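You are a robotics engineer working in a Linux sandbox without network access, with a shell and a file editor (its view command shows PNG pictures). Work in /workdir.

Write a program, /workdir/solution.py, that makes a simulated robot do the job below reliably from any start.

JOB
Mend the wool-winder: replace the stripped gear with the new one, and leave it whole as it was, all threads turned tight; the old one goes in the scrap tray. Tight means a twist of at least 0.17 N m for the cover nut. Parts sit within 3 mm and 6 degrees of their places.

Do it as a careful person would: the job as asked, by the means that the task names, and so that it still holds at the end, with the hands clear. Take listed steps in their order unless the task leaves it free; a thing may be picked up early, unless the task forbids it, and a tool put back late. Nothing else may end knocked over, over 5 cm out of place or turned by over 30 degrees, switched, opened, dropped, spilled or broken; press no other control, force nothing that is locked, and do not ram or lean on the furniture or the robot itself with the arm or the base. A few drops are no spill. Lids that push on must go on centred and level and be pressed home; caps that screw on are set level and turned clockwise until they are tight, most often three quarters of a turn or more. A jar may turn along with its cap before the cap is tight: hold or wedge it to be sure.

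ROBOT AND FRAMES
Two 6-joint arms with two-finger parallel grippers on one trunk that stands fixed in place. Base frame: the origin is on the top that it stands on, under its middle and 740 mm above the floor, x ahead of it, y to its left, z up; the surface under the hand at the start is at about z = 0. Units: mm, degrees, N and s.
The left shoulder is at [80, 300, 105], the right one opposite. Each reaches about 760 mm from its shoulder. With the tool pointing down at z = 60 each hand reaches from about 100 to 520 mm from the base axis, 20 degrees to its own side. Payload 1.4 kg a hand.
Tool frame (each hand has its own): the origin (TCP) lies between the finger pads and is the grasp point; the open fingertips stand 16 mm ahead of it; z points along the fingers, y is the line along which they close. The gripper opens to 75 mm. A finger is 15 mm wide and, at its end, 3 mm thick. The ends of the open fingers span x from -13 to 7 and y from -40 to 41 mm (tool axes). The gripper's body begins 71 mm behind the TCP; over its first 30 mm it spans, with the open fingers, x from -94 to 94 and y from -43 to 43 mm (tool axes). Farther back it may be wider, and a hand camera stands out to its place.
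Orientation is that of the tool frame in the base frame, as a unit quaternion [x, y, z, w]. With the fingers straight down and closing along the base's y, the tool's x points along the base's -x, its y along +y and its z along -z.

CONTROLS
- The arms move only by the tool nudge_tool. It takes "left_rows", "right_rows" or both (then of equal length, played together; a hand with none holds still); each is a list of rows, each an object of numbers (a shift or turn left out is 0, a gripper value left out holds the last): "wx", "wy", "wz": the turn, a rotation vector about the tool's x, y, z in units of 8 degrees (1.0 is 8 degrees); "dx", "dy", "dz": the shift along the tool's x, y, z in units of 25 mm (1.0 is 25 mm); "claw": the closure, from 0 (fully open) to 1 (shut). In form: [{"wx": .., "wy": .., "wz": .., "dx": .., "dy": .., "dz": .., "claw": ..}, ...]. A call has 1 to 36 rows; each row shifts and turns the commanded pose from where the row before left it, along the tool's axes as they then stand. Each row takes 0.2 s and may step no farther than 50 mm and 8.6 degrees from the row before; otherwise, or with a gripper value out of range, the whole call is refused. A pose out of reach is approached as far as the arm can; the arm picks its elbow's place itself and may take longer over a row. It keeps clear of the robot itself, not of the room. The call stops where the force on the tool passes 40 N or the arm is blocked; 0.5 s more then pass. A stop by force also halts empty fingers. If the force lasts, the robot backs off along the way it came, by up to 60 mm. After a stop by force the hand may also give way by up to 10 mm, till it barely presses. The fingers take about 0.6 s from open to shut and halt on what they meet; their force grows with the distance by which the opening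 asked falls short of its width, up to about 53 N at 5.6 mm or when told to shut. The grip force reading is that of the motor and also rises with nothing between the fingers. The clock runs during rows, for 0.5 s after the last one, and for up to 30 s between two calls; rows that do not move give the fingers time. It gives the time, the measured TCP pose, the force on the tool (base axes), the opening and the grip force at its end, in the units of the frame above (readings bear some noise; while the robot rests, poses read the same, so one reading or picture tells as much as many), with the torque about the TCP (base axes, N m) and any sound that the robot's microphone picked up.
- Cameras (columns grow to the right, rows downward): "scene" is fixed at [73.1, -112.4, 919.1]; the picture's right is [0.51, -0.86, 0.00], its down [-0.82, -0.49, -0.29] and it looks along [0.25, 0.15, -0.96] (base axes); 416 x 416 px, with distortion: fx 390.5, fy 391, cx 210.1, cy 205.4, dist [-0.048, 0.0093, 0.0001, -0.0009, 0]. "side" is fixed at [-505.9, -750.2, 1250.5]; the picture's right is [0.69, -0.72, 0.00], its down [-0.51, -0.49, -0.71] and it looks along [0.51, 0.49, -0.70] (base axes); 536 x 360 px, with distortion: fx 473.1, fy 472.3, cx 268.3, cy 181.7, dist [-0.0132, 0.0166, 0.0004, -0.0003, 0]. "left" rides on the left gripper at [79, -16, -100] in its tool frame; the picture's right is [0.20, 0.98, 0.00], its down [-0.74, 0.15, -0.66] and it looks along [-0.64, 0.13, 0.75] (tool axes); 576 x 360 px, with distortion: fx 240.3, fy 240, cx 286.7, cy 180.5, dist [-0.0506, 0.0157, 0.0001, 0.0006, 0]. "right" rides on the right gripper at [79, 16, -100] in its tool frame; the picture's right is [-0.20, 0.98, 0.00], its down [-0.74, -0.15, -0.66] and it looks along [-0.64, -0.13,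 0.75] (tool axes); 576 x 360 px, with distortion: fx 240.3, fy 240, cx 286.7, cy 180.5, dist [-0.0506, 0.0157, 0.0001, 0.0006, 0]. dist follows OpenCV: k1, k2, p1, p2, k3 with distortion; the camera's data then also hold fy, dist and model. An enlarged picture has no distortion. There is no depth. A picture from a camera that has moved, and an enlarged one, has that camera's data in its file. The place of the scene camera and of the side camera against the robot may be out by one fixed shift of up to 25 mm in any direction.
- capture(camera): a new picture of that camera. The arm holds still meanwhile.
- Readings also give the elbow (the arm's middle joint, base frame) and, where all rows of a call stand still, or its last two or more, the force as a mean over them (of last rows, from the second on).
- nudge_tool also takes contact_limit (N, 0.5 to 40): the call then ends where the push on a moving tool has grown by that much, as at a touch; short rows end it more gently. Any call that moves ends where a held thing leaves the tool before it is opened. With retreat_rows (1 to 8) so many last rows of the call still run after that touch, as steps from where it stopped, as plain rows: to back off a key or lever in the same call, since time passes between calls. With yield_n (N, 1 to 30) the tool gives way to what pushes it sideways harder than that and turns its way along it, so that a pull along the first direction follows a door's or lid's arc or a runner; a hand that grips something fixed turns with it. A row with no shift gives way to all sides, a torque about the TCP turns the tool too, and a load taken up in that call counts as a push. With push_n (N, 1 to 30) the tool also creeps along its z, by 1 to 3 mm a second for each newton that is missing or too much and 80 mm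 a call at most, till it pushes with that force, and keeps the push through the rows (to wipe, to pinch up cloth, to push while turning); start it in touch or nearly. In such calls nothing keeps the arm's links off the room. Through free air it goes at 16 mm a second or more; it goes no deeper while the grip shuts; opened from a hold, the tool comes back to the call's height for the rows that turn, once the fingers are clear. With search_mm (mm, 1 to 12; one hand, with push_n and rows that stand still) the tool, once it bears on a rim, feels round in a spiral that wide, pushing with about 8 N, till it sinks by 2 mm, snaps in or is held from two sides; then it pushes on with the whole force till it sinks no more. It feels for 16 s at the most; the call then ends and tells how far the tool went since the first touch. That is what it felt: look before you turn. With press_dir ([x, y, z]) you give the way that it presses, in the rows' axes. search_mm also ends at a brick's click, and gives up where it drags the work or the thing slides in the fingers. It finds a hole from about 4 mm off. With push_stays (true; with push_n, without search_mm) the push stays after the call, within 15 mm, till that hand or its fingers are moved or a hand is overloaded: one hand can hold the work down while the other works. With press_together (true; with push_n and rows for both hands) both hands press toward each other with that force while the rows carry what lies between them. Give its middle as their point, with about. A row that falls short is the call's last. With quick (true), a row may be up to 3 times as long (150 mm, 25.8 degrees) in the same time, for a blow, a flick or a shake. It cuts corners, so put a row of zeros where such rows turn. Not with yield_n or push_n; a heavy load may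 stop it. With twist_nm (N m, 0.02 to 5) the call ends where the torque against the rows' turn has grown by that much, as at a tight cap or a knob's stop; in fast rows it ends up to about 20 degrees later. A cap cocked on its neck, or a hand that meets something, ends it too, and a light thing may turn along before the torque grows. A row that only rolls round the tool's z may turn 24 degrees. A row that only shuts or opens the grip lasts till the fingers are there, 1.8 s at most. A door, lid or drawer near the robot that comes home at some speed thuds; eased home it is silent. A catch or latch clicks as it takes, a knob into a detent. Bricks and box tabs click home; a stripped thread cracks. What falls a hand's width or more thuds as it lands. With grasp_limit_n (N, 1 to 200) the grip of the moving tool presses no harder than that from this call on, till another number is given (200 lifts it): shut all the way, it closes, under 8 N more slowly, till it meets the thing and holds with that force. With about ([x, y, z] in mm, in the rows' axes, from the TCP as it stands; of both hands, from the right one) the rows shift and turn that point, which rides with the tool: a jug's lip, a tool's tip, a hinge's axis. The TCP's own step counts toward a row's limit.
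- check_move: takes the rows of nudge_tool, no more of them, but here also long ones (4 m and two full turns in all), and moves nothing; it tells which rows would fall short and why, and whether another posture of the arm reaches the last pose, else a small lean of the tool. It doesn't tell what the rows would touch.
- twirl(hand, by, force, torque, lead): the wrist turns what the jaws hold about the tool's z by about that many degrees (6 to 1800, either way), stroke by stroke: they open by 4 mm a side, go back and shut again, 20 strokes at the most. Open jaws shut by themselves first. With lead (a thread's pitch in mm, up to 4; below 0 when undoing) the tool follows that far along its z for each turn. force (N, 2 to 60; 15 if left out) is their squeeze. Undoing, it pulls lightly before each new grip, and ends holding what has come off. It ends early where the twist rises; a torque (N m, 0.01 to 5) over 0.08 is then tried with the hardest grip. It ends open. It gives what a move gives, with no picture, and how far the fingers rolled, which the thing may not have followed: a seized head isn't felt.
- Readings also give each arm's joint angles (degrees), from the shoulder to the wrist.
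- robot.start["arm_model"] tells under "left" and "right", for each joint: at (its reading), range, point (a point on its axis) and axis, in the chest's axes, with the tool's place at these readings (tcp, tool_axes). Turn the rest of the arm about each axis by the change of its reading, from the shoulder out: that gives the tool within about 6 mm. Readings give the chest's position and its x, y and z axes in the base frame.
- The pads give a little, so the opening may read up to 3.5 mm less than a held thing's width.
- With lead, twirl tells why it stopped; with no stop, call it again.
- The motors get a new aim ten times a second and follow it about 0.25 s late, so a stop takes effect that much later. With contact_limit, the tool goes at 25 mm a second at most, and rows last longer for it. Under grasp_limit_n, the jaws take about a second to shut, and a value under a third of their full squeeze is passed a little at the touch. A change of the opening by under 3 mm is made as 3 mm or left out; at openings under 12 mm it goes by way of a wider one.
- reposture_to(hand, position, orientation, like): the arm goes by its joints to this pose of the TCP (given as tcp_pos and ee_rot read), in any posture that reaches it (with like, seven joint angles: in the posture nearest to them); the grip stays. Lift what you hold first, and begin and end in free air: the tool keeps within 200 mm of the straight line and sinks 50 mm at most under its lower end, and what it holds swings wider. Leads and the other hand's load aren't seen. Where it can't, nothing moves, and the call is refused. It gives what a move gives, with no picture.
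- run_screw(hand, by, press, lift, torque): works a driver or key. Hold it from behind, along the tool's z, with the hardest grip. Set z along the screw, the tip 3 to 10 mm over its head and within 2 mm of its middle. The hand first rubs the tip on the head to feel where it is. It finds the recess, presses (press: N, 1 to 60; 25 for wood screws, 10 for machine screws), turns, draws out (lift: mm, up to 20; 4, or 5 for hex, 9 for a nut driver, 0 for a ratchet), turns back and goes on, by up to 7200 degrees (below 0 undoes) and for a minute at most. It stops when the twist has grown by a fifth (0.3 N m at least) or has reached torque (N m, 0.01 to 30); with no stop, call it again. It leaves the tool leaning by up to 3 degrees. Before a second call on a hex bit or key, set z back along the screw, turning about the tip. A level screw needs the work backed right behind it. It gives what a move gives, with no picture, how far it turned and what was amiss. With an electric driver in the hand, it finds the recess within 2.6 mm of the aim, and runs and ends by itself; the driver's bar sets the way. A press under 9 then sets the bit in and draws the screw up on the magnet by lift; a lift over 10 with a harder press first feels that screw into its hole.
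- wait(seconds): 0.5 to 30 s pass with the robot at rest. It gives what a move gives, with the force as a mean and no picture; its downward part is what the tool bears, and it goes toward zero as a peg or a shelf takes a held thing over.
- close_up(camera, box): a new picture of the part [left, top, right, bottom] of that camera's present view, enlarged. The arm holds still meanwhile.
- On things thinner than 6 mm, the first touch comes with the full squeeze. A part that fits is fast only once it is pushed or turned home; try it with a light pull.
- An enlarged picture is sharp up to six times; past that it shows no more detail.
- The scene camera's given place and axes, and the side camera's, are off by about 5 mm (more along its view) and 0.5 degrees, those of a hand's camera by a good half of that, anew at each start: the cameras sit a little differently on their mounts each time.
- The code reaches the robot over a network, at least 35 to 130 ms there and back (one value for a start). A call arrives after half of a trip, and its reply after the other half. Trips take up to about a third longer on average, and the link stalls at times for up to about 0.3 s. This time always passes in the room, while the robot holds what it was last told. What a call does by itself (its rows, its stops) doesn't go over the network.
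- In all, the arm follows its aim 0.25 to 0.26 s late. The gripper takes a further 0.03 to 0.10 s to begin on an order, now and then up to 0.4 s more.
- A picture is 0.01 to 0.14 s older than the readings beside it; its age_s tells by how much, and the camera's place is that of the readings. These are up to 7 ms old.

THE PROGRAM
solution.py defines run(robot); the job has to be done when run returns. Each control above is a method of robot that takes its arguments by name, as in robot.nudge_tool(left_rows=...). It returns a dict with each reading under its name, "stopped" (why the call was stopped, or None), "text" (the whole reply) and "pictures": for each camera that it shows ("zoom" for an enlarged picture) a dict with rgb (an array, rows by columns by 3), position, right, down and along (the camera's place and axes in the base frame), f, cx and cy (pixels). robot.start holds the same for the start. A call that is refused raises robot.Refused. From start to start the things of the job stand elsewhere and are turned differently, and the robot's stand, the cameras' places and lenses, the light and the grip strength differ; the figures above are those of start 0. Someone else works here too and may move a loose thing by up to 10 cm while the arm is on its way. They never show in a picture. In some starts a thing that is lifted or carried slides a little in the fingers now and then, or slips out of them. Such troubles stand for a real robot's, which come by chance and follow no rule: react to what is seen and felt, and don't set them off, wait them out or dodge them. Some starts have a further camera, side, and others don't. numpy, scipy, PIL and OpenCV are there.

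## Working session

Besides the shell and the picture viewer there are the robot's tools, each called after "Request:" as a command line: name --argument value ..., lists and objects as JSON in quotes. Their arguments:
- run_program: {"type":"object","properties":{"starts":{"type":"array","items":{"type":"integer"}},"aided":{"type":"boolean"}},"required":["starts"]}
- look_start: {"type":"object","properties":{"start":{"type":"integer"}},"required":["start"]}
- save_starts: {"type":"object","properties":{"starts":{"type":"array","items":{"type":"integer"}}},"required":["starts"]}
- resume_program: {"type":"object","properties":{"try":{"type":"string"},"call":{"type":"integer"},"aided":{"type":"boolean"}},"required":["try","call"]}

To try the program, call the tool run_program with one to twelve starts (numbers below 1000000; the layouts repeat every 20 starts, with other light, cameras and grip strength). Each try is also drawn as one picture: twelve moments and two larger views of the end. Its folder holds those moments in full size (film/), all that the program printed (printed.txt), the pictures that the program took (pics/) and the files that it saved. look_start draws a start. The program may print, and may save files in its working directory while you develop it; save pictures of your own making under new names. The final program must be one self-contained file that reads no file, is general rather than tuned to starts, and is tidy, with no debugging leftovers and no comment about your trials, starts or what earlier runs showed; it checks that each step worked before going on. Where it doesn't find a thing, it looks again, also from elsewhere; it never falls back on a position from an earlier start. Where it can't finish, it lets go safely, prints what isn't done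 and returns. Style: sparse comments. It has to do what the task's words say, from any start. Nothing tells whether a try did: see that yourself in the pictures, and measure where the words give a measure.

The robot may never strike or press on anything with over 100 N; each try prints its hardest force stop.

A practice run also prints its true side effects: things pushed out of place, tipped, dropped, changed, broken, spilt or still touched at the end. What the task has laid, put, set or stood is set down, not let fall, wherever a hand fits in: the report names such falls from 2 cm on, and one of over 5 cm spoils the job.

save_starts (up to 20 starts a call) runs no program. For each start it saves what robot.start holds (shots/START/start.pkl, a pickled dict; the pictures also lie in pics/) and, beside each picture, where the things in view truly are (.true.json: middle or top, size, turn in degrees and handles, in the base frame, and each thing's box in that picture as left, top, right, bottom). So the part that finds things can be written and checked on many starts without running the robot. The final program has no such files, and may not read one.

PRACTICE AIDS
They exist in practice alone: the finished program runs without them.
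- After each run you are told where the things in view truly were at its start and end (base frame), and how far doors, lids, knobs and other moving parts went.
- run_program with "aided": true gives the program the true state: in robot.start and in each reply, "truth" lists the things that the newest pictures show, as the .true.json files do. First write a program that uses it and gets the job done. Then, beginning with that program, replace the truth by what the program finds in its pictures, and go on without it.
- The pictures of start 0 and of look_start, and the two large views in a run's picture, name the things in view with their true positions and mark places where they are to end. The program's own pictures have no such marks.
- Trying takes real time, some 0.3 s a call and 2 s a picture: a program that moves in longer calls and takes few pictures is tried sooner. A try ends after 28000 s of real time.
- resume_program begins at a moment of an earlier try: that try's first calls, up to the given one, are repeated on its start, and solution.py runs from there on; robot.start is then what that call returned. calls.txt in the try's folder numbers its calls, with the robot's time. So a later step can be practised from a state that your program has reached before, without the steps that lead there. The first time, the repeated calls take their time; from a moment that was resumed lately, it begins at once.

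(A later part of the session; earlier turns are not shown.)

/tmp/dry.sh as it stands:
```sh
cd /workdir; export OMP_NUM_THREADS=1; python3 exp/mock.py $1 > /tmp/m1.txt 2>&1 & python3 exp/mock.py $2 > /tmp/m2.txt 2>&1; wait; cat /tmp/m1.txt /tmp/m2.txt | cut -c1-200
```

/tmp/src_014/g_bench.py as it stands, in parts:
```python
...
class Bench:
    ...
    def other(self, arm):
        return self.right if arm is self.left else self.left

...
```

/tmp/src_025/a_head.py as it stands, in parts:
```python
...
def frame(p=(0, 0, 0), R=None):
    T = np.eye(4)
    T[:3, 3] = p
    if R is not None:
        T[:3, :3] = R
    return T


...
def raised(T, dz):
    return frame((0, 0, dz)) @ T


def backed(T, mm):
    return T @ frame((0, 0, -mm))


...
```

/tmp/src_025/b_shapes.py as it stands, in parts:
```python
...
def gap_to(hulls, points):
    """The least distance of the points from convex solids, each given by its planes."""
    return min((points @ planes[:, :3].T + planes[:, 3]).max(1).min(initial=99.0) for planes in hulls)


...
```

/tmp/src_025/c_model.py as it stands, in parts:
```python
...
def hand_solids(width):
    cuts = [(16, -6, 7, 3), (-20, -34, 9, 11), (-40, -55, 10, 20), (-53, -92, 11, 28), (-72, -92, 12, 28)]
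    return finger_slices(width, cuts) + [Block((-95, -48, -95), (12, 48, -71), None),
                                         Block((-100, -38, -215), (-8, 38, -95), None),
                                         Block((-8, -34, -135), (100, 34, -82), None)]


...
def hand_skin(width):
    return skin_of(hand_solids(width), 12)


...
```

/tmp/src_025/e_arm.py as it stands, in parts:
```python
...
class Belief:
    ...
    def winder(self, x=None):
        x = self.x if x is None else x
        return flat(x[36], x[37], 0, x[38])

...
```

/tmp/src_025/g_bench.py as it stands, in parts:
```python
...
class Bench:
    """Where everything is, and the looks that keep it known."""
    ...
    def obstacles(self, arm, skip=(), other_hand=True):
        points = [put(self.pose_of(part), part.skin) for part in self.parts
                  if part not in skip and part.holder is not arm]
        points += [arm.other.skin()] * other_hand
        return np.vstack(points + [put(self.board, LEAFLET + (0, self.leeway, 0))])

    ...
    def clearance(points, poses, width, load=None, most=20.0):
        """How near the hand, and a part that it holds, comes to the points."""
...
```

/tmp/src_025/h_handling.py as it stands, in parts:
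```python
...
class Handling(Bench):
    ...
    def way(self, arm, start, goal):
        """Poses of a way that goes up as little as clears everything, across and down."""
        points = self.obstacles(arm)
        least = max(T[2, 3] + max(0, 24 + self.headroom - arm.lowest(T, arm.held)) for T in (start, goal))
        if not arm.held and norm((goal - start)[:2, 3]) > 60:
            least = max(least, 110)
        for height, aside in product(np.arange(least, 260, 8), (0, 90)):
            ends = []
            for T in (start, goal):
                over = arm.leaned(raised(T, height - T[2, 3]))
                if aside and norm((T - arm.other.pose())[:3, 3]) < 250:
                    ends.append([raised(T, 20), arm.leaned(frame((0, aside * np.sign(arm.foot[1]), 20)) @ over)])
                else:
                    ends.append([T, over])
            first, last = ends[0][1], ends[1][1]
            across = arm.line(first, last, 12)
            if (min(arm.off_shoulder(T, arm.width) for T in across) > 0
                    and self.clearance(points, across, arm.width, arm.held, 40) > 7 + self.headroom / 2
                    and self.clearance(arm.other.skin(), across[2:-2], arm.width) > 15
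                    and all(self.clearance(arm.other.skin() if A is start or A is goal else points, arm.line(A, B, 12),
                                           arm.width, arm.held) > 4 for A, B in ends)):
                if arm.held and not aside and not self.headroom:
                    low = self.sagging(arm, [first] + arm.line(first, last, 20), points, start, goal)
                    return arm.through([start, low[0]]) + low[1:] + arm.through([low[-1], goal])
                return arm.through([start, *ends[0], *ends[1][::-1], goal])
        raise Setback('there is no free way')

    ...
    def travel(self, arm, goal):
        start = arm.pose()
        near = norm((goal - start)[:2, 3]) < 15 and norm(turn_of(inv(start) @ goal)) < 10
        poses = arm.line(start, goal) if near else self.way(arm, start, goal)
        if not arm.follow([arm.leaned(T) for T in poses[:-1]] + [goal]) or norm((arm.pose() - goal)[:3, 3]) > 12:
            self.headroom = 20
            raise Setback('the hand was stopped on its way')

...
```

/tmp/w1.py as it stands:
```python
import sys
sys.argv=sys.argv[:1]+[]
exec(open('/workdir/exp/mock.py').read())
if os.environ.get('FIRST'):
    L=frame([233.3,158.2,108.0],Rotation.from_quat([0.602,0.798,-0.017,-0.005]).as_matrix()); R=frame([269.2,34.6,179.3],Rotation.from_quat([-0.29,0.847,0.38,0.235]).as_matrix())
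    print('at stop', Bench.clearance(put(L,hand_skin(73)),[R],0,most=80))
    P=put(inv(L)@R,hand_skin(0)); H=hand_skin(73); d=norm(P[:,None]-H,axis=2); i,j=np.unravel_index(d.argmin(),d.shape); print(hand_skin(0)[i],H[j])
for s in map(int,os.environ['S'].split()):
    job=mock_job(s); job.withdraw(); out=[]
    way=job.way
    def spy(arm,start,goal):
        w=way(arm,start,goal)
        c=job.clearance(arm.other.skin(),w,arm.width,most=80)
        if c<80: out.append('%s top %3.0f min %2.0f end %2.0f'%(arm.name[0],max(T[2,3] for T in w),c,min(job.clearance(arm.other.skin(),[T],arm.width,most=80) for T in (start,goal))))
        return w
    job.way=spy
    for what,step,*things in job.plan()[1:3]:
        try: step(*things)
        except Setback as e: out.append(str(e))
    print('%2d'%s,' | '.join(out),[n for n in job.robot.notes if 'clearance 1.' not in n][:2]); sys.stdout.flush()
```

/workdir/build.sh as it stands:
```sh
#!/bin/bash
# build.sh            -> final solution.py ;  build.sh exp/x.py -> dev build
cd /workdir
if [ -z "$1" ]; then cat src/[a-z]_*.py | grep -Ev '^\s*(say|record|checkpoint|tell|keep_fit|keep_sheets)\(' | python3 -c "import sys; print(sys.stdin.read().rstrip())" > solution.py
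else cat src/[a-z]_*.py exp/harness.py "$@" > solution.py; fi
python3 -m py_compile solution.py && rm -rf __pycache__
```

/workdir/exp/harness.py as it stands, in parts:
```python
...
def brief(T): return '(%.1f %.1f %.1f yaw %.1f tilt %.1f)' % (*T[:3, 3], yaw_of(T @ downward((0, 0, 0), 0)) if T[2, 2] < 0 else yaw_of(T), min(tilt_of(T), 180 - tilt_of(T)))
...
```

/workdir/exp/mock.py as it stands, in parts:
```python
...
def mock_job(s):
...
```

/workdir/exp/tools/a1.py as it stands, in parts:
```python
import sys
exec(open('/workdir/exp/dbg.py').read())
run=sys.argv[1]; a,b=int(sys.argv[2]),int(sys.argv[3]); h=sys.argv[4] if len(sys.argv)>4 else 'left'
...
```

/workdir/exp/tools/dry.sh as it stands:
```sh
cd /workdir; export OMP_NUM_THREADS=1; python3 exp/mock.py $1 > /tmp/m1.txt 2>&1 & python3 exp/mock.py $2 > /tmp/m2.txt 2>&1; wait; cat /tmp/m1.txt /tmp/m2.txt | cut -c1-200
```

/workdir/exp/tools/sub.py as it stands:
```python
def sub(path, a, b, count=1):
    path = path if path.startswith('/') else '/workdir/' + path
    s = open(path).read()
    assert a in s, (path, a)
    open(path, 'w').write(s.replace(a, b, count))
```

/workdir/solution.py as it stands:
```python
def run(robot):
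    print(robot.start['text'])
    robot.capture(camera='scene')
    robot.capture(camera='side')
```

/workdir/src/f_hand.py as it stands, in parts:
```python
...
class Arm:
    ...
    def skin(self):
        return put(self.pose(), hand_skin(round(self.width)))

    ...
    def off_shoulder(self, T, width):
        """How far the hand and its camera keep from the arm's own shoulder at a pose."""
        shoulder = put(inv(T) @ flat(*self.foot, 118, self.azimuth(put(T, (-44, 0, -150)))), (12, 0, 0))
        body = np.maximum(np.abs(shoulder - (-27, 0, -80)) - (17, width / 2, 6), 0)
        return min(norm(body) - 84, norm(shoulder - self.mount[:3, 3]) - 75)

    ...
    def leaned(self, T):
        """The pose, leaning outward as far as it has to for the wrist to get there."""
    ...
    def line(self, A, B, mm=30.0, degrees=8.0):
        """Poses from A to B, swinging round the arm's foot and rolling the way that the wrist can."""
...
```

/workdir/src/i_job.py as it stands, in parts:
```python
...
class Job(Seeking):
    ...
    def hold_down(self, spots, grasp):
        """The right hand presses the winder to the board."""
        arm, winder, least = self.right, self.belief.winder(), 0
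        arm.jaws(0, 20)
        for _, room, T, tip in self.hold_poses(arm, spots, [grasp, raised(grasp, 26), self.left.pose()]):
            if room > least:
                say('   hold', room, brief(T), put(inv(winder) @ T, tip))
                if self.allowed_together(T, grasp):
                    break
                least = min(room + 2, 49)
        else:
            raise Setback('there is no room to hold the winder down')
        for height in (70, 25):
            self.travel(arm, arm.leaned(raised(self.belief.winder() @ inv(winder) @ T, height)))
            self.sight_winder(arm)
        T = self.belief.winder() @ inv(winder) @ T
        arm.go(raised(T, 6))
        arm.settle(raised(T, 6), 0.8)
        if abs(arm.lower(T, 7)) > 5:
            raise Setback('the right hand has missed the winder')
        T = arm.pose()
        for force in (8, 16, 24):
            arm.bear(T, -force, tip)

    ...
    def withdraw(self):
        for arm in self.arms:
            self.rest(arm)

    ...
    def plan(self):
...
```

```bash
cd /workdir && python3 - <<'E'
exec(open('/tmp/sub.py').read())
sub('src/h_handling.py','''        points = self.obstacles(arm)
        least = max(T[2, 3]''','''        points, other = self.obstacles(arm), arm.other.skin()
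        apart = self.clearance(other, [start, goal], arm.width, most=32) - 4
        least = max(T[2, 3]''')
sub('src/h_handling.py','''            across = arm.line(first, last, 12)
            if (min(arm.off_shoulder(T, arm.width) for T in across) > 0
                    and self.clearance(points, across, arm.width, arm.held, 40) > 7 + self.headroom / 2
                    and self.clearance(arm.other.skin(), across[2:-2], arm.width) > 15
                    and all(self.clearance(arm.other.skin() if A is start or A is goal else points, arm.line(A, B, 12),
                                           arm.width, arm.held) > 4 for A, B in ends)):''','''            across, legs = arm.line(first, last, 12), [arm.line(A, B, 12) for A, B in ends]
            if (min(arm.off_shoulder(T, arm.width) for T in across) > 0
                    and self.clearance(points, across, arm.width, arm.held, 40) > 7 + self.headroom / 2
                    and self.clearance(other, sum(legs, across), arm.width, most=32) > apart
                    and all(self.clearance(other if A is start or A is goal else points, leg, arm.width, arm.held) > 4
                            for (A, _), leg in zip(ends, legs))):''')
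sub('src/i_job.py','''        for height in (70, 25):
            self.travel(arm, arm.leaned(raised(self.belief.winder() @ inv(winder) @ T, height)))''','''        for back in (55, 0):
            self.travel(arm, arm.leaned(backed(raised(self.belief.winder() @ inv(winder) @ T, 25), back)))''')
E
export OMP_NUM_THREADS=1; (S="0 1 2 3 4 5 6 7 8 9" python3 /tmp/w1.py > /tmp/o1.txt 2>&1 &  S="10 11 12 13 14 15 16 17 18 19" python3 /tmp/w1.py > /tmp/o2.txt 2>&1; wait; cat /tmp/o1.txt /tmp/o2.txt)
```

```text
 0 r top 170 min 57 end 66 | r top 102 min 41 end 51 | r top 170 min 47 end 52 | r top 178 min 48 end 48 | r top 145 min 29 end 34 | r top 202 min 33 end 33 []
 1 r top 150 min 45 end 70 | r top 101 min 45 end 57 | r top 150 min 21 end 61 | r top 150 min 48 end 59 | r top 144 min 32 end 32 | r top 150 min 38 end 38 []
 2 r top 150 min 49 end 70 | r top 101 min 44 end 57 | r top 150 min 32 end 61 | r top 150 min 49 end 52 | r top 144 min 26 end 30 | r top 150 min 31 end 32 []
 3 r top 150 min 54 end 65 | r top 101 min 41 end 52 | r top 150 min 30 end 52 | r top 150 min 56 end 57 | r top 137 min 31 end 34 | r top 150 min 34 end 36 []
 4 r top 150 min 55 end 62 | r top 102 min 42 end 49 | r top 170 min 47 end 51 | r top 171 min 46 end 46 | r top 171 min 29 end 34 | r top 170 min 31 end 32 []
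 5 r top 150 min 44 end 55 | r top 101 min 37 end 47 | r top 170 min 43 end 50 | r top 170 min 53 end 53 | r top 145 min 31 end 36 | r top 170 min 36 end 38 []
 6 r top 150 min 57 end 65 | r top 102 min 41 end 52 | r top 150 min 38 end 55 | r top 150 min 53 end 53 | r top 137 min 29 end 30 | r top 170 min 34 end 34 []
 7 r top 150 min 55 end 67 | r top 101 min 41 end 53 | r top 150 min 32 end 52 | r top 151 min 48 end 48 | r top 151 min 29 end 36 | r top 150 min 33 end 33 []
 8 r top 150 min 59 end 67 | r top 102 min 42 end 54 | r top 150 min 40 end 56 | r top 150 min 57 end 57 | r top 137 min 32 end 33 | r top 150 min 33 end 38 []
 9 r top 150 min 61 end 70 | r top 101 min 43 end 57 | r top 150 min 44 end 61 | r top 150 min 49 end 50 | r top 144 min 24 end 27 | r top 150 min 29 end 30 [' hands 7', ' hands 7']
10 r top 170 min 51 end 52 | r top 102 min 38 end 46 | r top 170 min 41 end 51 | r top 194 min 48 end 48 | r top 146 min 30 end 32 | r top 202 min 33 end 35 []
11 r top 150 min 38 end 70 | r top 101 min 45 end 57 | r top 150 min 16 end 61 | r top 150 min 47 end 58 | r top 144 min 31 end 31 | r top 150 min 36 end 37 []
12 r top 150 min 59 end 68 | r top 101 min 42 end 55 | r top 170 min 53 end 57 | r top 170 min 45 end 45 | r top 145 min 24 end 25 | r top 170 min 28 end 28 []
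13 r top 150 min 55 end 67 | r top 101 min 41 end 54 | r top 150 min 36 end 56 | r top 150 min 54 end 56 | r top 144 min 29 end 33 | r top 150 min 33 end 36 []
14 r top 150 min 15 end 70 | r top 101 min 46 end 57 | r top 170 min 54 end 61 | r top 150 min 30 end 55 | r top 144 min 29 end 29 | r top 170 min 35 end 35 []
15 r top 150 min 59 end 68 | r top 101 min 42 end 54 | r top 150 min 37 end 56 | r top 150 min 44 end 45 | r top 145 min 23 end 25 | r top 150 min 27 end 27 []
16 r top 150 min 53 end 64 | r top 102 min 40 end 51 | r top 150 min 30 end 53 | r top 150 min 53 end 53 | r top 137 min 29 end 33 | r top 150 min 34 end 35 []
17 r top 150 min 53 end 67 | r top 101 min 41 end 54 | r top 150 min 34 end 55 | r top 150 min 50 end 55 | r top 144 min 29 end 32 | r top 150 min 32 end 35 []
18 r top 150 min 46 end 69 | r top 101 min 43 end 57 | r top 150 min 27 end 59 | r top 150 min 46 end 51 | r top 144 min 28 end 28 | r top 150 min 32 end 32 []
19 r top 150 min 37 end 42 | r top 101 min 40 end 42 | r top 170 min 37 end 39 | r top 150 min 54 end 55 | r top 157 min 28 end 32 | r top 150 min 33 end 35 []
```

```bash
cd /workdir && grep -n "def gap_to" -A14 src/*.py | cut -c1-150; sed -n '/def way/,/def sagging/p' src/h_handling.py; head -20 exp/dbg.py
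```

```text
src/b_shapes.py:21:def gap_to(hulls, points):
src/b_shapes.py-22-    """The least distance of the points from convex solids, each given by its planes."""
src/b_shapes.py-23-    return min((points @ planes[:, :3].T + planes[:, 3]).max(1).min(initial=99.0) for planes in hulls)
src/b_shapes.py-24-
src/b_shapes.py-25-
src/b_shapes.py-26-def edge_rows(P, tangent, out, outline, number):
src/b_shapes.py-27-    n = len(P)
src/b_shapes.py-28-    return np.c_[P, np.broadcast_to(tangent, (n, 3)), np.broadcast_to(out, (n, 3)),
src/b_shapes.py-29-                 np.broadcast_to(outline, n), np.full(n, number)]
src/b_shapes.py-30-
src/b_shapes.py-31-
src/b_shapes.py-32-class Hull:
src/b_shapes.py-33-    """A convex solid. Its outline counts, save along its lowest face, where it is cut from a larger one."""
src/b_shapes.py-34-
src/b_shapes.py-35-    def __init__(self, points, look=None):
    def way(self, arm, start, goal):
        """Poses of a way that goes up as little as clears everything, across and down."""
        points, other = self.obstacles(arm), arm.other.skin()
        apart = self.clearance(other, [start, goal], arm.width, most=32) - 4
        least = max(T[2, 3] + max(0, 24 + self.headroom - arm.lowest(T, arm.held)) for T in (start, goal))
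        if not arm.held and norm((goal - start)[:2, 3]) > 60:
            least = max(least, 110)
        for height, aside in product(np.arange(least, 260, 8), (0, 90)):
            ends = []
            for T in (start, goal):
                over = arm.leaned(raised(T, height - T[2, 3]))
                if aside and norm((T - arm.other.pose())[:3, 3]) < 250:
                    ends.append([raised(T, 20), arm.leaned(frame((0, aside * np.sign(arm.foot[1]), 20)) @ over)])
                else:
                    ends.append([T, over])
            first, last = ends[0][1], ends[1][1]
            across, legs = arm.line(first, last, 12), [arm.line(A, B, 12) for A, B in ends]
            if (min(arm.off_shoulder(T, arm.width) for T in across) > 0
                    and self.clearance(points, across, arm.width, arm.held, 40) > 7 + self.headroom / 2
                    and self.clearance(other, sum(legs, across), arm.width, most=32) > apart
                    and all(self.clearance(other if A is start or A is goal else points, leg, arm.width, arm.held) > 4
                            for (A, _), leg in zip(ends, legs))):
                if arm.held and not aside and not self.headroom:
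                    low = self.sagging(arm, [first] + arm.line(first, last, 20), points, start, goal)
                    return arm.through([start, low[0]]) + low[1:] + arm.through([low[-1], goal])
                return arm.through([start, *ends[0], *ends[1][::-1], goal])
        raise Setback('there is no free way')

    def sagging(self, arm, poses, points, start, goal):
import pickle, glob, sys, time
from PIL import Image
for f in sorted(glob.glob('/workdir/src/[a-z]_*.py')): exec(compile(open(f).read(), f, 'exec'))
np.set_printoptions(precision=2, suppress=True, linewidth=170)
def show(fit, k=0, scale=2.0, crop=True):
    p = fit.probes[k]; v = p.view
    im = cv2.resize(v.rgb, None, fx=scale, fy=scale, interpolation=cv2.INTER_CUBIC)
    uv = (v.project(put(fit.T, p.rows[:, :3])) + .5) * scale - .5
    t = p.weigh(fit.T, 0.3)[1]
    for q, w in zip(uv, t):
        cv2.circle(im, tuple(np.int32(q * 16)), 16, (255, 255, 0) if w > .5 else (255, 0, 255), -1, cv2.LINE_AA, 4)
    if crop:
        lo = np.maximum(uv.min(0) - 25, 0).astype(int); hi = (uv.max(0) + 25).astype(int)
        im = im[lo[1]:hi[1], lo[0]:hi[0]]
    return im
def wire(im, v, T, solid, scale, col=(0, 255, 255)):
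    uv = (v.project(put(T, solid.points)) + .5) * scale - .5
    cv2.polylines(im, [cv2.convexHull(np.int32(uv * 16))], True, col, 1, cv2.LINE_AA, 4)
def sheet(ims, out='/workdir/pics/m.png', width=1900):
    x = y = h = 0; pos = []
```

```bash
cd /workdir && cat > /tmp/w2.py <<'E'
import sys
sys.argv=sys.argv[:1]+[]
exec(open('/workdir/exp/mock.py').read())
for s in (14,11):
    job=mock_job(s); job.withdraw(); out=[]
    way=job.way
    def spy(arm,start,goal):
        w=way(arm,start,goal)
        c=[job.clearance(arm.other.skin(),[T],arm.width,most=80) for T in w]
        if min(c)<22:
            for T,x in zip(w,c): print(brief(T),'%.0f %.0f'%(x,job.clearance(arm.other.skin(),[T],arm.width,most=32)))
            print(brief(start),brief(goal))
        return w
    job.way=spy
    for what,step,*things in job.plan()[1:2]: step(*things)
E
python3 /tmp/w2.py | head -70
```

```text
(217.9 -484.0 150.0 yaw -46.1 tilt 0.8) 80 32
(233.0 -471.0 150.0 yaw -38.4 tilt 2.5) 80 32
(246.9 -456.8 150.0 yaw -30.7 tilt 4.2) 80 32
(259.8 -441.4 150.0 yaw -23.0 tilt 5.8) 80 32
(271.3 -425.0 150.0 yaw -15.3 tilt 7.5) 80 32
(281.5 -407.6 150.0 yaw -7.6 tilt 9.2) 80 32
(290.3 -389.4 150.0 yaw 0.1 tilt 10.8) 80 32
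(297.5 -370.5 150.0 yaw 7.8 tilt 12.5) 80 32
(303.3 -351.0 150.0 yaw 15.5 tilt 14.2) 80 32
(307.4 -331.1 150.0 yaw 23.2 tilt 15.8) 80 32
(309.8 -310.8 150.0 yaw 30.9 tilt 17.5) 80 32
(310.7 -290.3 150.0 yaw 38.6 tilt 19.2) 80 32
(309.8 -269.7 150.0 yaw 46.3 tilt 20.8) 80 32
(307.2 -249.2 150.0 yaw 54.0 tilt 22.5) 66 32
(303.0 -229.0 150.0 yaw 61.7 tilt 24.2) 55 32
(297.1 -209.1 150.0 yaw 69.4 tilt 25.8) 46 32
(289.5 -189.7 150.0 yaw 77.1 tilt 27.5) 20 32
(280.4 -170.9 150.0 yaw 84.8 tilt 29.2) 15 32
(269.7 -152.9 150.0 yaw 92.6 tilt 30.8) 17 30
(257.6 -135.7 150.0 yaw 100.3 tilt 32.5) 22 31
(244.0 -119.6 150.0 yaw 108.0 tilt 34.2) 35 32
(229.1 -104.6 150.0 yaw 115.7 tilt 35.8) 46 32
(213.0 -90.8 150.0 yaw 123.4 tilt 37.5) 53 32
(195.8 -78.3 150.0 yaw 131.1 tilt 39.2) 62 32
(186.8 -72.6 150.0 yaw 134.9 tilt 40.0) 63 32
(186.8 -72.6 137.9 yaw 134.9 tilt 40.0) 63 32
(186.8 -72.6 113.6 yaw 134.9 tilt 40.0) 65 32
(186.8 -72.6 101.5 yaw 134.9 tilt 40.0) 70 32
(210.0 -490.0 150.0 yaw -50.0 tilt 0.0) (186.8 -72.6 101.5 yaw 134.9 tilt 40.0)
(211.2 65.9 70.2 yaw 141.9 tilt 40.0) 58 32
(211.2 65.9 93.0 yaw 141.9 tilt 40.0) 50 32
(211.2 65.9 115.8 yaw 141.9 tilt 40.0) 46 32
(211.2 65.9 138.6 yaw 141.9 tilt 40.0) 48 32
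(211.2 65.9 150.0 yaw 141.9 tilt 40.0) 49 32
(225.0 56.5 150.0 yaw 138.1 tilt 39.2) 47 32
(251.0 36.2 150.0 yaw 130.4 tilt 37.6) 42 32
(274.9 14.0 150.0 yaw 122.7 tilt 36.0) 35 32
(296.3 -9.7 150.0 yaw 115.1 tilt 34.4) 28 32
(315.4 -34.8 150.0 yaw 107.4 tilt 32.8) 20 30
(331.9 -61.0 150.0 yaw 99.7 tilt 31.2) 16 32
(345.9 -88.1 150.0 yaw 92.0 tilt 29.6) 57 32
(357.3 -115.9 150.0 yaw 84.4 tilt 28.0) 80 32
(366.1 -144.0 150.0 yaw 76.7 tilt 26.4) 80 32
(372.3 -172.4 150.0 yaw 69.0 tilt 24.8) 80 32
(376.0 -200.6 150.0 yaw 61.3 tilt 23.2) 80 32
(377.2 -228.6 150.0 yaw 53.6 tilt 21.6) 80 32
(375.9 -256.1 150.0 yaw 46.0 tilt 20.0) 80 32
(372.3 -282.8 150.0 yaw 38.3 tilt 18.4) 80 32
(366.5 -308.7 150.0 yaw 30.6 tilt 16.8) 80 32
(358.6 -333.5 150.0 yaw 22.9 tilt 15.2) 80 32
(348.8 -357.0 150.0 yaw 15.3 tilt 13.6) 80 32
(337.1 -379.1 150.0 yaw 7.6 tilt 12.0) 80 32
(323.8 -399.7 150.0 yaw -0.1 tilt 10.4) 80 32
(309.1 -418.7 150.0 yaw -7.8 tilt 8.8) 80 32
(293.0 -435.9 150.0 yaw -15.5 tilt 7.2) 80 32
(275.9 -451.3 150.0 yaw -23.1 tilt 5.6) 80 32
(257.8 -464.7 150.0 yaw -30.8 tilt 4.0) 80 32
(239.1 -476.3 150.0 yaw -38.5 tilt 2.4) 80 32
(219.8 -485.9 150.0 yaw -46.2 tilt 0.8) 80 32
(210.0 -490.0 150.0 yaw -50.0 tilt 0.0) 80 32
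(211.2 65.9 58.8 yaw 141.9 tilt 40.0) (210.0 -490.0 150.0 yaw -50.0 tilt 0.0)
```

```bash
cd /workdir && sed -n 1,20p src/b_shapes.py; sed -n 32,60p src/b_shapes.py; cat > /tmp/w3.py <<'E'
exec(open('/workdir/exp/dbg.py').read())
L=frame([233.3,158.2,108.0],Rotation.from_quat([0.602,0.798,-0.017,-0.005]).as_matrix()); R=frame([269.2,34.6,179.3],Rotation.from_quat([-0.29,0.847,0.38,0.235]).as_matrix())
for m in (20,32,50,80): print(m,Bench.clearance(put(L,hand_skin(73)),[R],0,most=m))
P=put(inv(L)@R,hand_skin(0)); H=hand_skin(73); d=norm(P[:,None]-H,axis=2); print(d.min(), len(H))
pts=put(inv(R)@L,H)
for s in hand_solids(0): print(s.points.min(0),s.points.max(0),gap_to([s.pieces[0]],pts))
E
python3 /tmp/w3.py
```

```text
# ---------------------------------------------------------------- solids
# edges() gives rows of: point, tangent, outward normal, 1 on the outline (0.5 if vague), edge number.

def planes_of(points):
    return np.unique(np.round(ConvexHull(points).equations, 4), axis=0)


def skin_of(solids, spacing=5.0):
    """Points spread over the solids' surfaces."""
    found = []
    for chunk in [chunk for solid in solids for chunk in solid.chunks]:
        for a, b, c in chunk[ConvexHull(chunk).simplices]:
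            n = int(max(norm(b - a), norm(c - a), norm(c - b)) / spacing) + 1
            u, v = np.nonzero(np.add.outer(range(n + 1), range(n + 1)) <= n)
            found.append(a + np.outer(u / n, b - a) + np.outer(v / n, c - a))
    points = np.vstack(found)
    points = points[np.argsort(-points[:, 2], kind='stable')]
    return points[np.unique(np.round(points / spacing * 1.3), axis=0, return_index=True)[1]]


class Hull:
    """A convex solid. Its outline counts, save along its lowest face, where it is cut from a larger one."""

    def __init__(self, points, look=None):
        self.points, self.look = np.array(points, float), look
        self.chunks, self.pieces = [self.points], [planes_of(self.points)]

    def edges(self, eye, step):
        hull, rows = ConvexHull(self.points), [np.zeros((0, 11))]
        facing = hull.equations[:, :3] @ eye + hull.equations[:, 3] > 0
        for face in np.flatnonzero(facing):
            for k, other in enumerate(hull.neighbors[face]):
                i, j = np.sort(np.delete(hull.simplices[face], k))
                a, b = self.points[i], self.points[j]
                cut = max(a[2], b[2]) == self.points[:, 2].min()
                count = 0 if facing[other] or cut else int(np.ceil(norm(b - a) / step))
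                share = (np.arange(count)[:, None] + 0.5) / max(count, 1)
                rows.append(edge_rows(a + share * (b - a), unit(b - a),
                                      unit(hull.equations[face, :3] + hull.equations[other, :3]), 1, 50 * i + j))
        return np.vstack(rows)


class Block(Hull):
    """A box. The sides of a shiny one mirror what is near, so only the edges of its top count."""

    def __init__(self, low, high, look, rounding=0.0, shiny=False):
        self.low, self.high = np.array(low, float), np.array(high, float)
        self.rounding, self.shiny = rounding, shiny
        super().__init__([(x, y, z) for x in (low[0], high[0]) for y in (low[1], high[1])
20 18.292892856879828
32 18.292892856879828
50 18.292892856879828
80 18.292892856879828
23.99871604612043 1577
[-34. -11. -20.] [ 9. -0. 16.] 18.292892856879842
[-55. -20. -40.] [ 10.  -0. -20.] 28.865331044881387
[-92. -28. -53.] [ 11.  -0. -40.] 37.71831583450587
[-92. -28. -72.] [ 12.  -0. -53.] 42.98196400253465
[-34.   0. -20.] [ 9. 11. 16.] 18.292892856879842
[-55.   0. -40.] [ 10.  20. -20.] 28.865331044881387
[-92.   0. -53.] [ 11.  28. -40.] 35.24237645788839
[-92.   0. -72.] [ 12.  28. -53.] 28.993269414516135
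[-95. -48. -95.] [ 12.  48. -71.] 26.400297885067772
[-100.  -38. -215.] [ -8.  38. -95.] 44.35100003964705
[  -8.  -34. -135.] [100.  34. -82.] 43.15453127933958
```

```bash
cd /workdir && bash /tmp/dry.sh "0 2 4 6 8 10 12 14 16 18" "1 3 5 7 9 11 13 15 17 19" | grep -v "clearance 1\.[0-9] at" | cut -c1-170; ./build.sh; python3 /tmp/lint.py solution.py; awk 'length>120' solution.py; wc -l solution.py
```

```text
0 calls 576 t 1088 cpu 24 cone(370,372) wheel(250,338) nut(393,288) nut(416,215) cover(270,98) gear(232,-22) gear(373,-235)
    high {'conec': 68, 'wheelh': 76, 'nutc': 86, 'coverc': 70, 'gears': 67, 'gearn': 68} foot 167
2 calls 512 t 1039 cpu 24 cone(226,244) wheel(418,264) nut(323,290) nut(212,124) cover(379,61) gear(269,-69) gear(196,-122)
    high {'conec': 84, 'wheelh': 68, 'nutc': 68, 'coverc': 109, 'gears': 106, 'gearn': 107} foot 151
4 calls 548 t 1056 cpu 23 cone(202,34) wheel(230,263) nut(187,117) nut(404,89) cover(339,231) gear(241,-49) gear(161,-187)
    high {'conec': 68, 'wheelh': 76, 'nutc': 68, 'coverc': 70, 'gears': 67, 'gearn': 68} foot 132
6 calls 512 t 1028 cpu 22 cone(379,326) wheel(235,326) nut(223,242) nut(223,38) cover(343,194) gear(259,-34) gear(377,-281)
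    high {'conec': 68, 'wheelh': 76, 'nutc': 68, 'coverc': 70, 'gears': 67, 'gearn': 68} foot 150
8 calls 563 t 1058 cpu 22 cone(231,321) wheel(224,57) nut(210,140) nut(403,120) cover(352,275) gear(237,-39) gear(371,-249)
    high {'conec': 92, 'wheelh': 68, 'nutc': 68, 'coverc': 70, 'gears': 67, 'gearn': 68} foot 148
10 calls 536 t 1041 cpu 22 cone(207,63) wheel(396,333) nut(239,290) nut(277,25) cover(345,239) gear(216,-21) gear(354,-224)
    high {'conec': 68, 'wheelh': 68, 'nutc': 68, 'coverc': 70, 'gears': 67, 'gearn': 68} foot 167
12 calls 491 t 1023 cpu 23 cone(232,386) wheel(328,388) nut(257,327) nut(334,4) cover(247,182) gear(250,14) gear(352,-218)
    high {'conec': 92, 'wheelh': 76, 'nutc': 102, 'coverc': 70, 'gears': 67, 'gearn': 68} foot 167
14 calls 476 t 1040 cpu 26 cone(262,148) wheel(310,220) nut(394,196) nut(202,-104) cover(334,-32) gear(202,88) gear(223,-379)
    high {'conec': 68, 'wheelh': 76, 'nutc': 110, 'coverc': 109, 'gears': 67, 'gearn': 111} foot 162
16 calls 563 t 1059 cpu 22 cone(260,344) wheel(346,327) nut(377,246) nut(394,187) cover(232,112) gear(294,-51) gear(247,-243)
    high {'conec': 68, 'wheelh': 68, 'nutc': 70, 'coverc': 70, 'gears': 67, 'gearn': 68} foot 148
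18 calls 455 t 1000 cpu 24 cone(335,402) wheel(217,372) nut(400,93) nut(368,19) cover(260,242) gear(310,-32) gear(225,-170)
    high {'conec': 92, 'wheelh': 76, 'nutc': 132, 'coverc': 70, 'gears': 67, 'gearn': 108} foot 145
1 calls 439 t 981 cpu 23 cone(230,354) wheel(327,413) nut(398,363) nut(213,55) cover(346,124) gear(356,4) gear(363,-159)
    high {'conec': 68, 'wheelh': 76, 'nutc': 110, 'coverc': 110, 'gears': 67, 'gearn': 68} foot 153
3 calls 548 t 1067 cpu 23 cone(231,314) wheel(397,260) nut(314,287) nut(404,104) cover(223,98) gear(217,-70) gear(237,-188)
    high {'conec': 92, 'wheelh': 68, 'nutc': 68, 'coverc': 70, 'gears': 67, 'gearn': 68} foot 146
5 calls 535 t 1042 cpu 23 cone(234,378) wheel(330,366) nut(234,282) nut(174,18) cover(318,210) gear(174,78) gear(330,-229)
    high {'conec': 68, 'wheelh': 68, 'nutc': 68, 'coverc': 70, 'gears': 67, 'gearn': 68} foot 156
7 calls 548 t 1063 cpu 22 cone(312,47) wheel(318,132) nut(395,65) nut(387,4) cover(277,201) gear(329,-24) gear(204,-367)
    high {'conec': 68, 'wheelh': 68, 'nutc': 78, 'coverc': 70, 'gears': 67, 'gearn': 68} foot 100
9 calls 512 t 1043 cpu 24 cone(360,12) wheel(364,468) nut(253,388) nut(277,39) cover(368,228) gear(227,-19) gear(166,-118)
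    high {'conec': 107, 'wheelh': 76, 'nutc': 94, 'coverc': 70, 'gears': 107, 'gearn': 107} foot 191
     take the hand whee hands 7
11 calls 460 t 996 cpu 21 cone(228,270) wheel(321,403) nut(383,320) nut(205,197) cover(339,92) gear(221,-30) gear(324,-255)
    high {'conec': 68, 'wheelh': 76, 'nutc': 68, 'coverc': 110, 'gears': 107, 'gearn': 68} foot 146
13 calls 523 t 1043 cpu 24 cone(353,13) wheel(364,363) nut(292,370) nut(255,30) cover(315,203) gear(260,-41) gear(373,-257)
    high {'conec': 76, 'wheelh': 68, 'nutc': 110, 'coverc': 70, 'gears': 106, 'gearn': 108} foot 142
15 calls 668 t 1152 cpu 25 cone(355,-5) wheel(201,396) nut(363,296) nut(380,201) cover(308,197) gear(236,-35) gear(371,-324)
    high {'conec': 107, 'wheelh': 76, 'nutc': 68, 'coverc': 70, 'gears': 107, 'gearn': 107} foot 123
17 calls 511 t 1032 cpu 22 cone(205,201) wheel(397,181) nut(384,252) nut(194,129) cover(352,24) gear(222,-86) gear(310,-340)
    high {'conec': 68, 'wheelh': 68, 'nutc': 68, 'coverc': 109, 'gears': 106, 'gearn': 68} foot 151
19 calls 576 t 1091 cpu 25 cone(361,248) wheel(264,282) nut(422,189) nut(423,93) cover(255,102) gear(246,-54) gear(172,7)
    high {'conec': 99, 'wheelh': 76, 'nutc': 70, 'coverc': 70, 'gears': 67, 'gearn': 68} foot 178
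unused var edges step
unused var best score
unused attr set()
undefined set()
2107 solution.py
```

```bash
cd /workdir && grep -n "def edges\|def best" solution.py; grep -n "def best" -A12 src/d_*.py | cut -c1-160; cp solution.py /tmp/final_030.py; rm -rf /tmp/src_030; cp -r src /tmp/src_030
```

```text
113:    def edges(self, eye, step):
137:    def edges(self, eye, step):
169:    def edges(self, eye, step):
209:    def edges(self, eye, step):
500:    def best(middle, span, yaws, step):
1101:        def best(offsets, sigma, reaches):
src/d_fit.py:199:    def best(middle, span, yaws, step):
src/d_fit.py-200-        x, y = (np.arange(-(s // step), s // step + 1) * step + m for m, s in zip(middle, span))
src/d_fit.py-201-        spots = np.c_[np.repeat(x, len(y)), np.tile(y, len(x)), np.full(len(x) * len(y), z)]
src/d_fit.py-202-        scores = np.ones((len(yaws), len(spots)))
src/d_fit.py-203-        for score, yaw in zip(scores, yaws):
src/d_fit.py-204-            for look, wanted, points in marks:
src/d_fit.py-205-                uv = view.project(put(back, spots)[:, None] + points @ (back[:3, :3] @ turn((0, 0, yaw))).T)
src/d_fit.py-206-                u, v = np.moveaxis(np.clip(np.round(uv), 0, view.size - 1).astype(int), 2, 0)
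src/d_fit.py-207-                score *= np.where(view.inside(uv), np.abs(maps[look][v, u] - (not wanted)), 0.4).mean(1)
src/d_fit.py-208-        i, j = np.unravel_index(scores.argmax(), scores.shape)
src/d_fit.py-209-        near = (scores >= 0.97 * scores[i, j]) & (norm(spots - spots[j], axis=1) < 3 * step)
src/d_fit.py-210-        near &= np.abs(np.array(yaws) - yaws[i])[:, None] < 20
src/d_fit.py-211-        return spots[np.nonzero(near)[1]].mean(0), np.array(yaws)[np.nonzero(near)[0]].mean(), scores[i, j]
```

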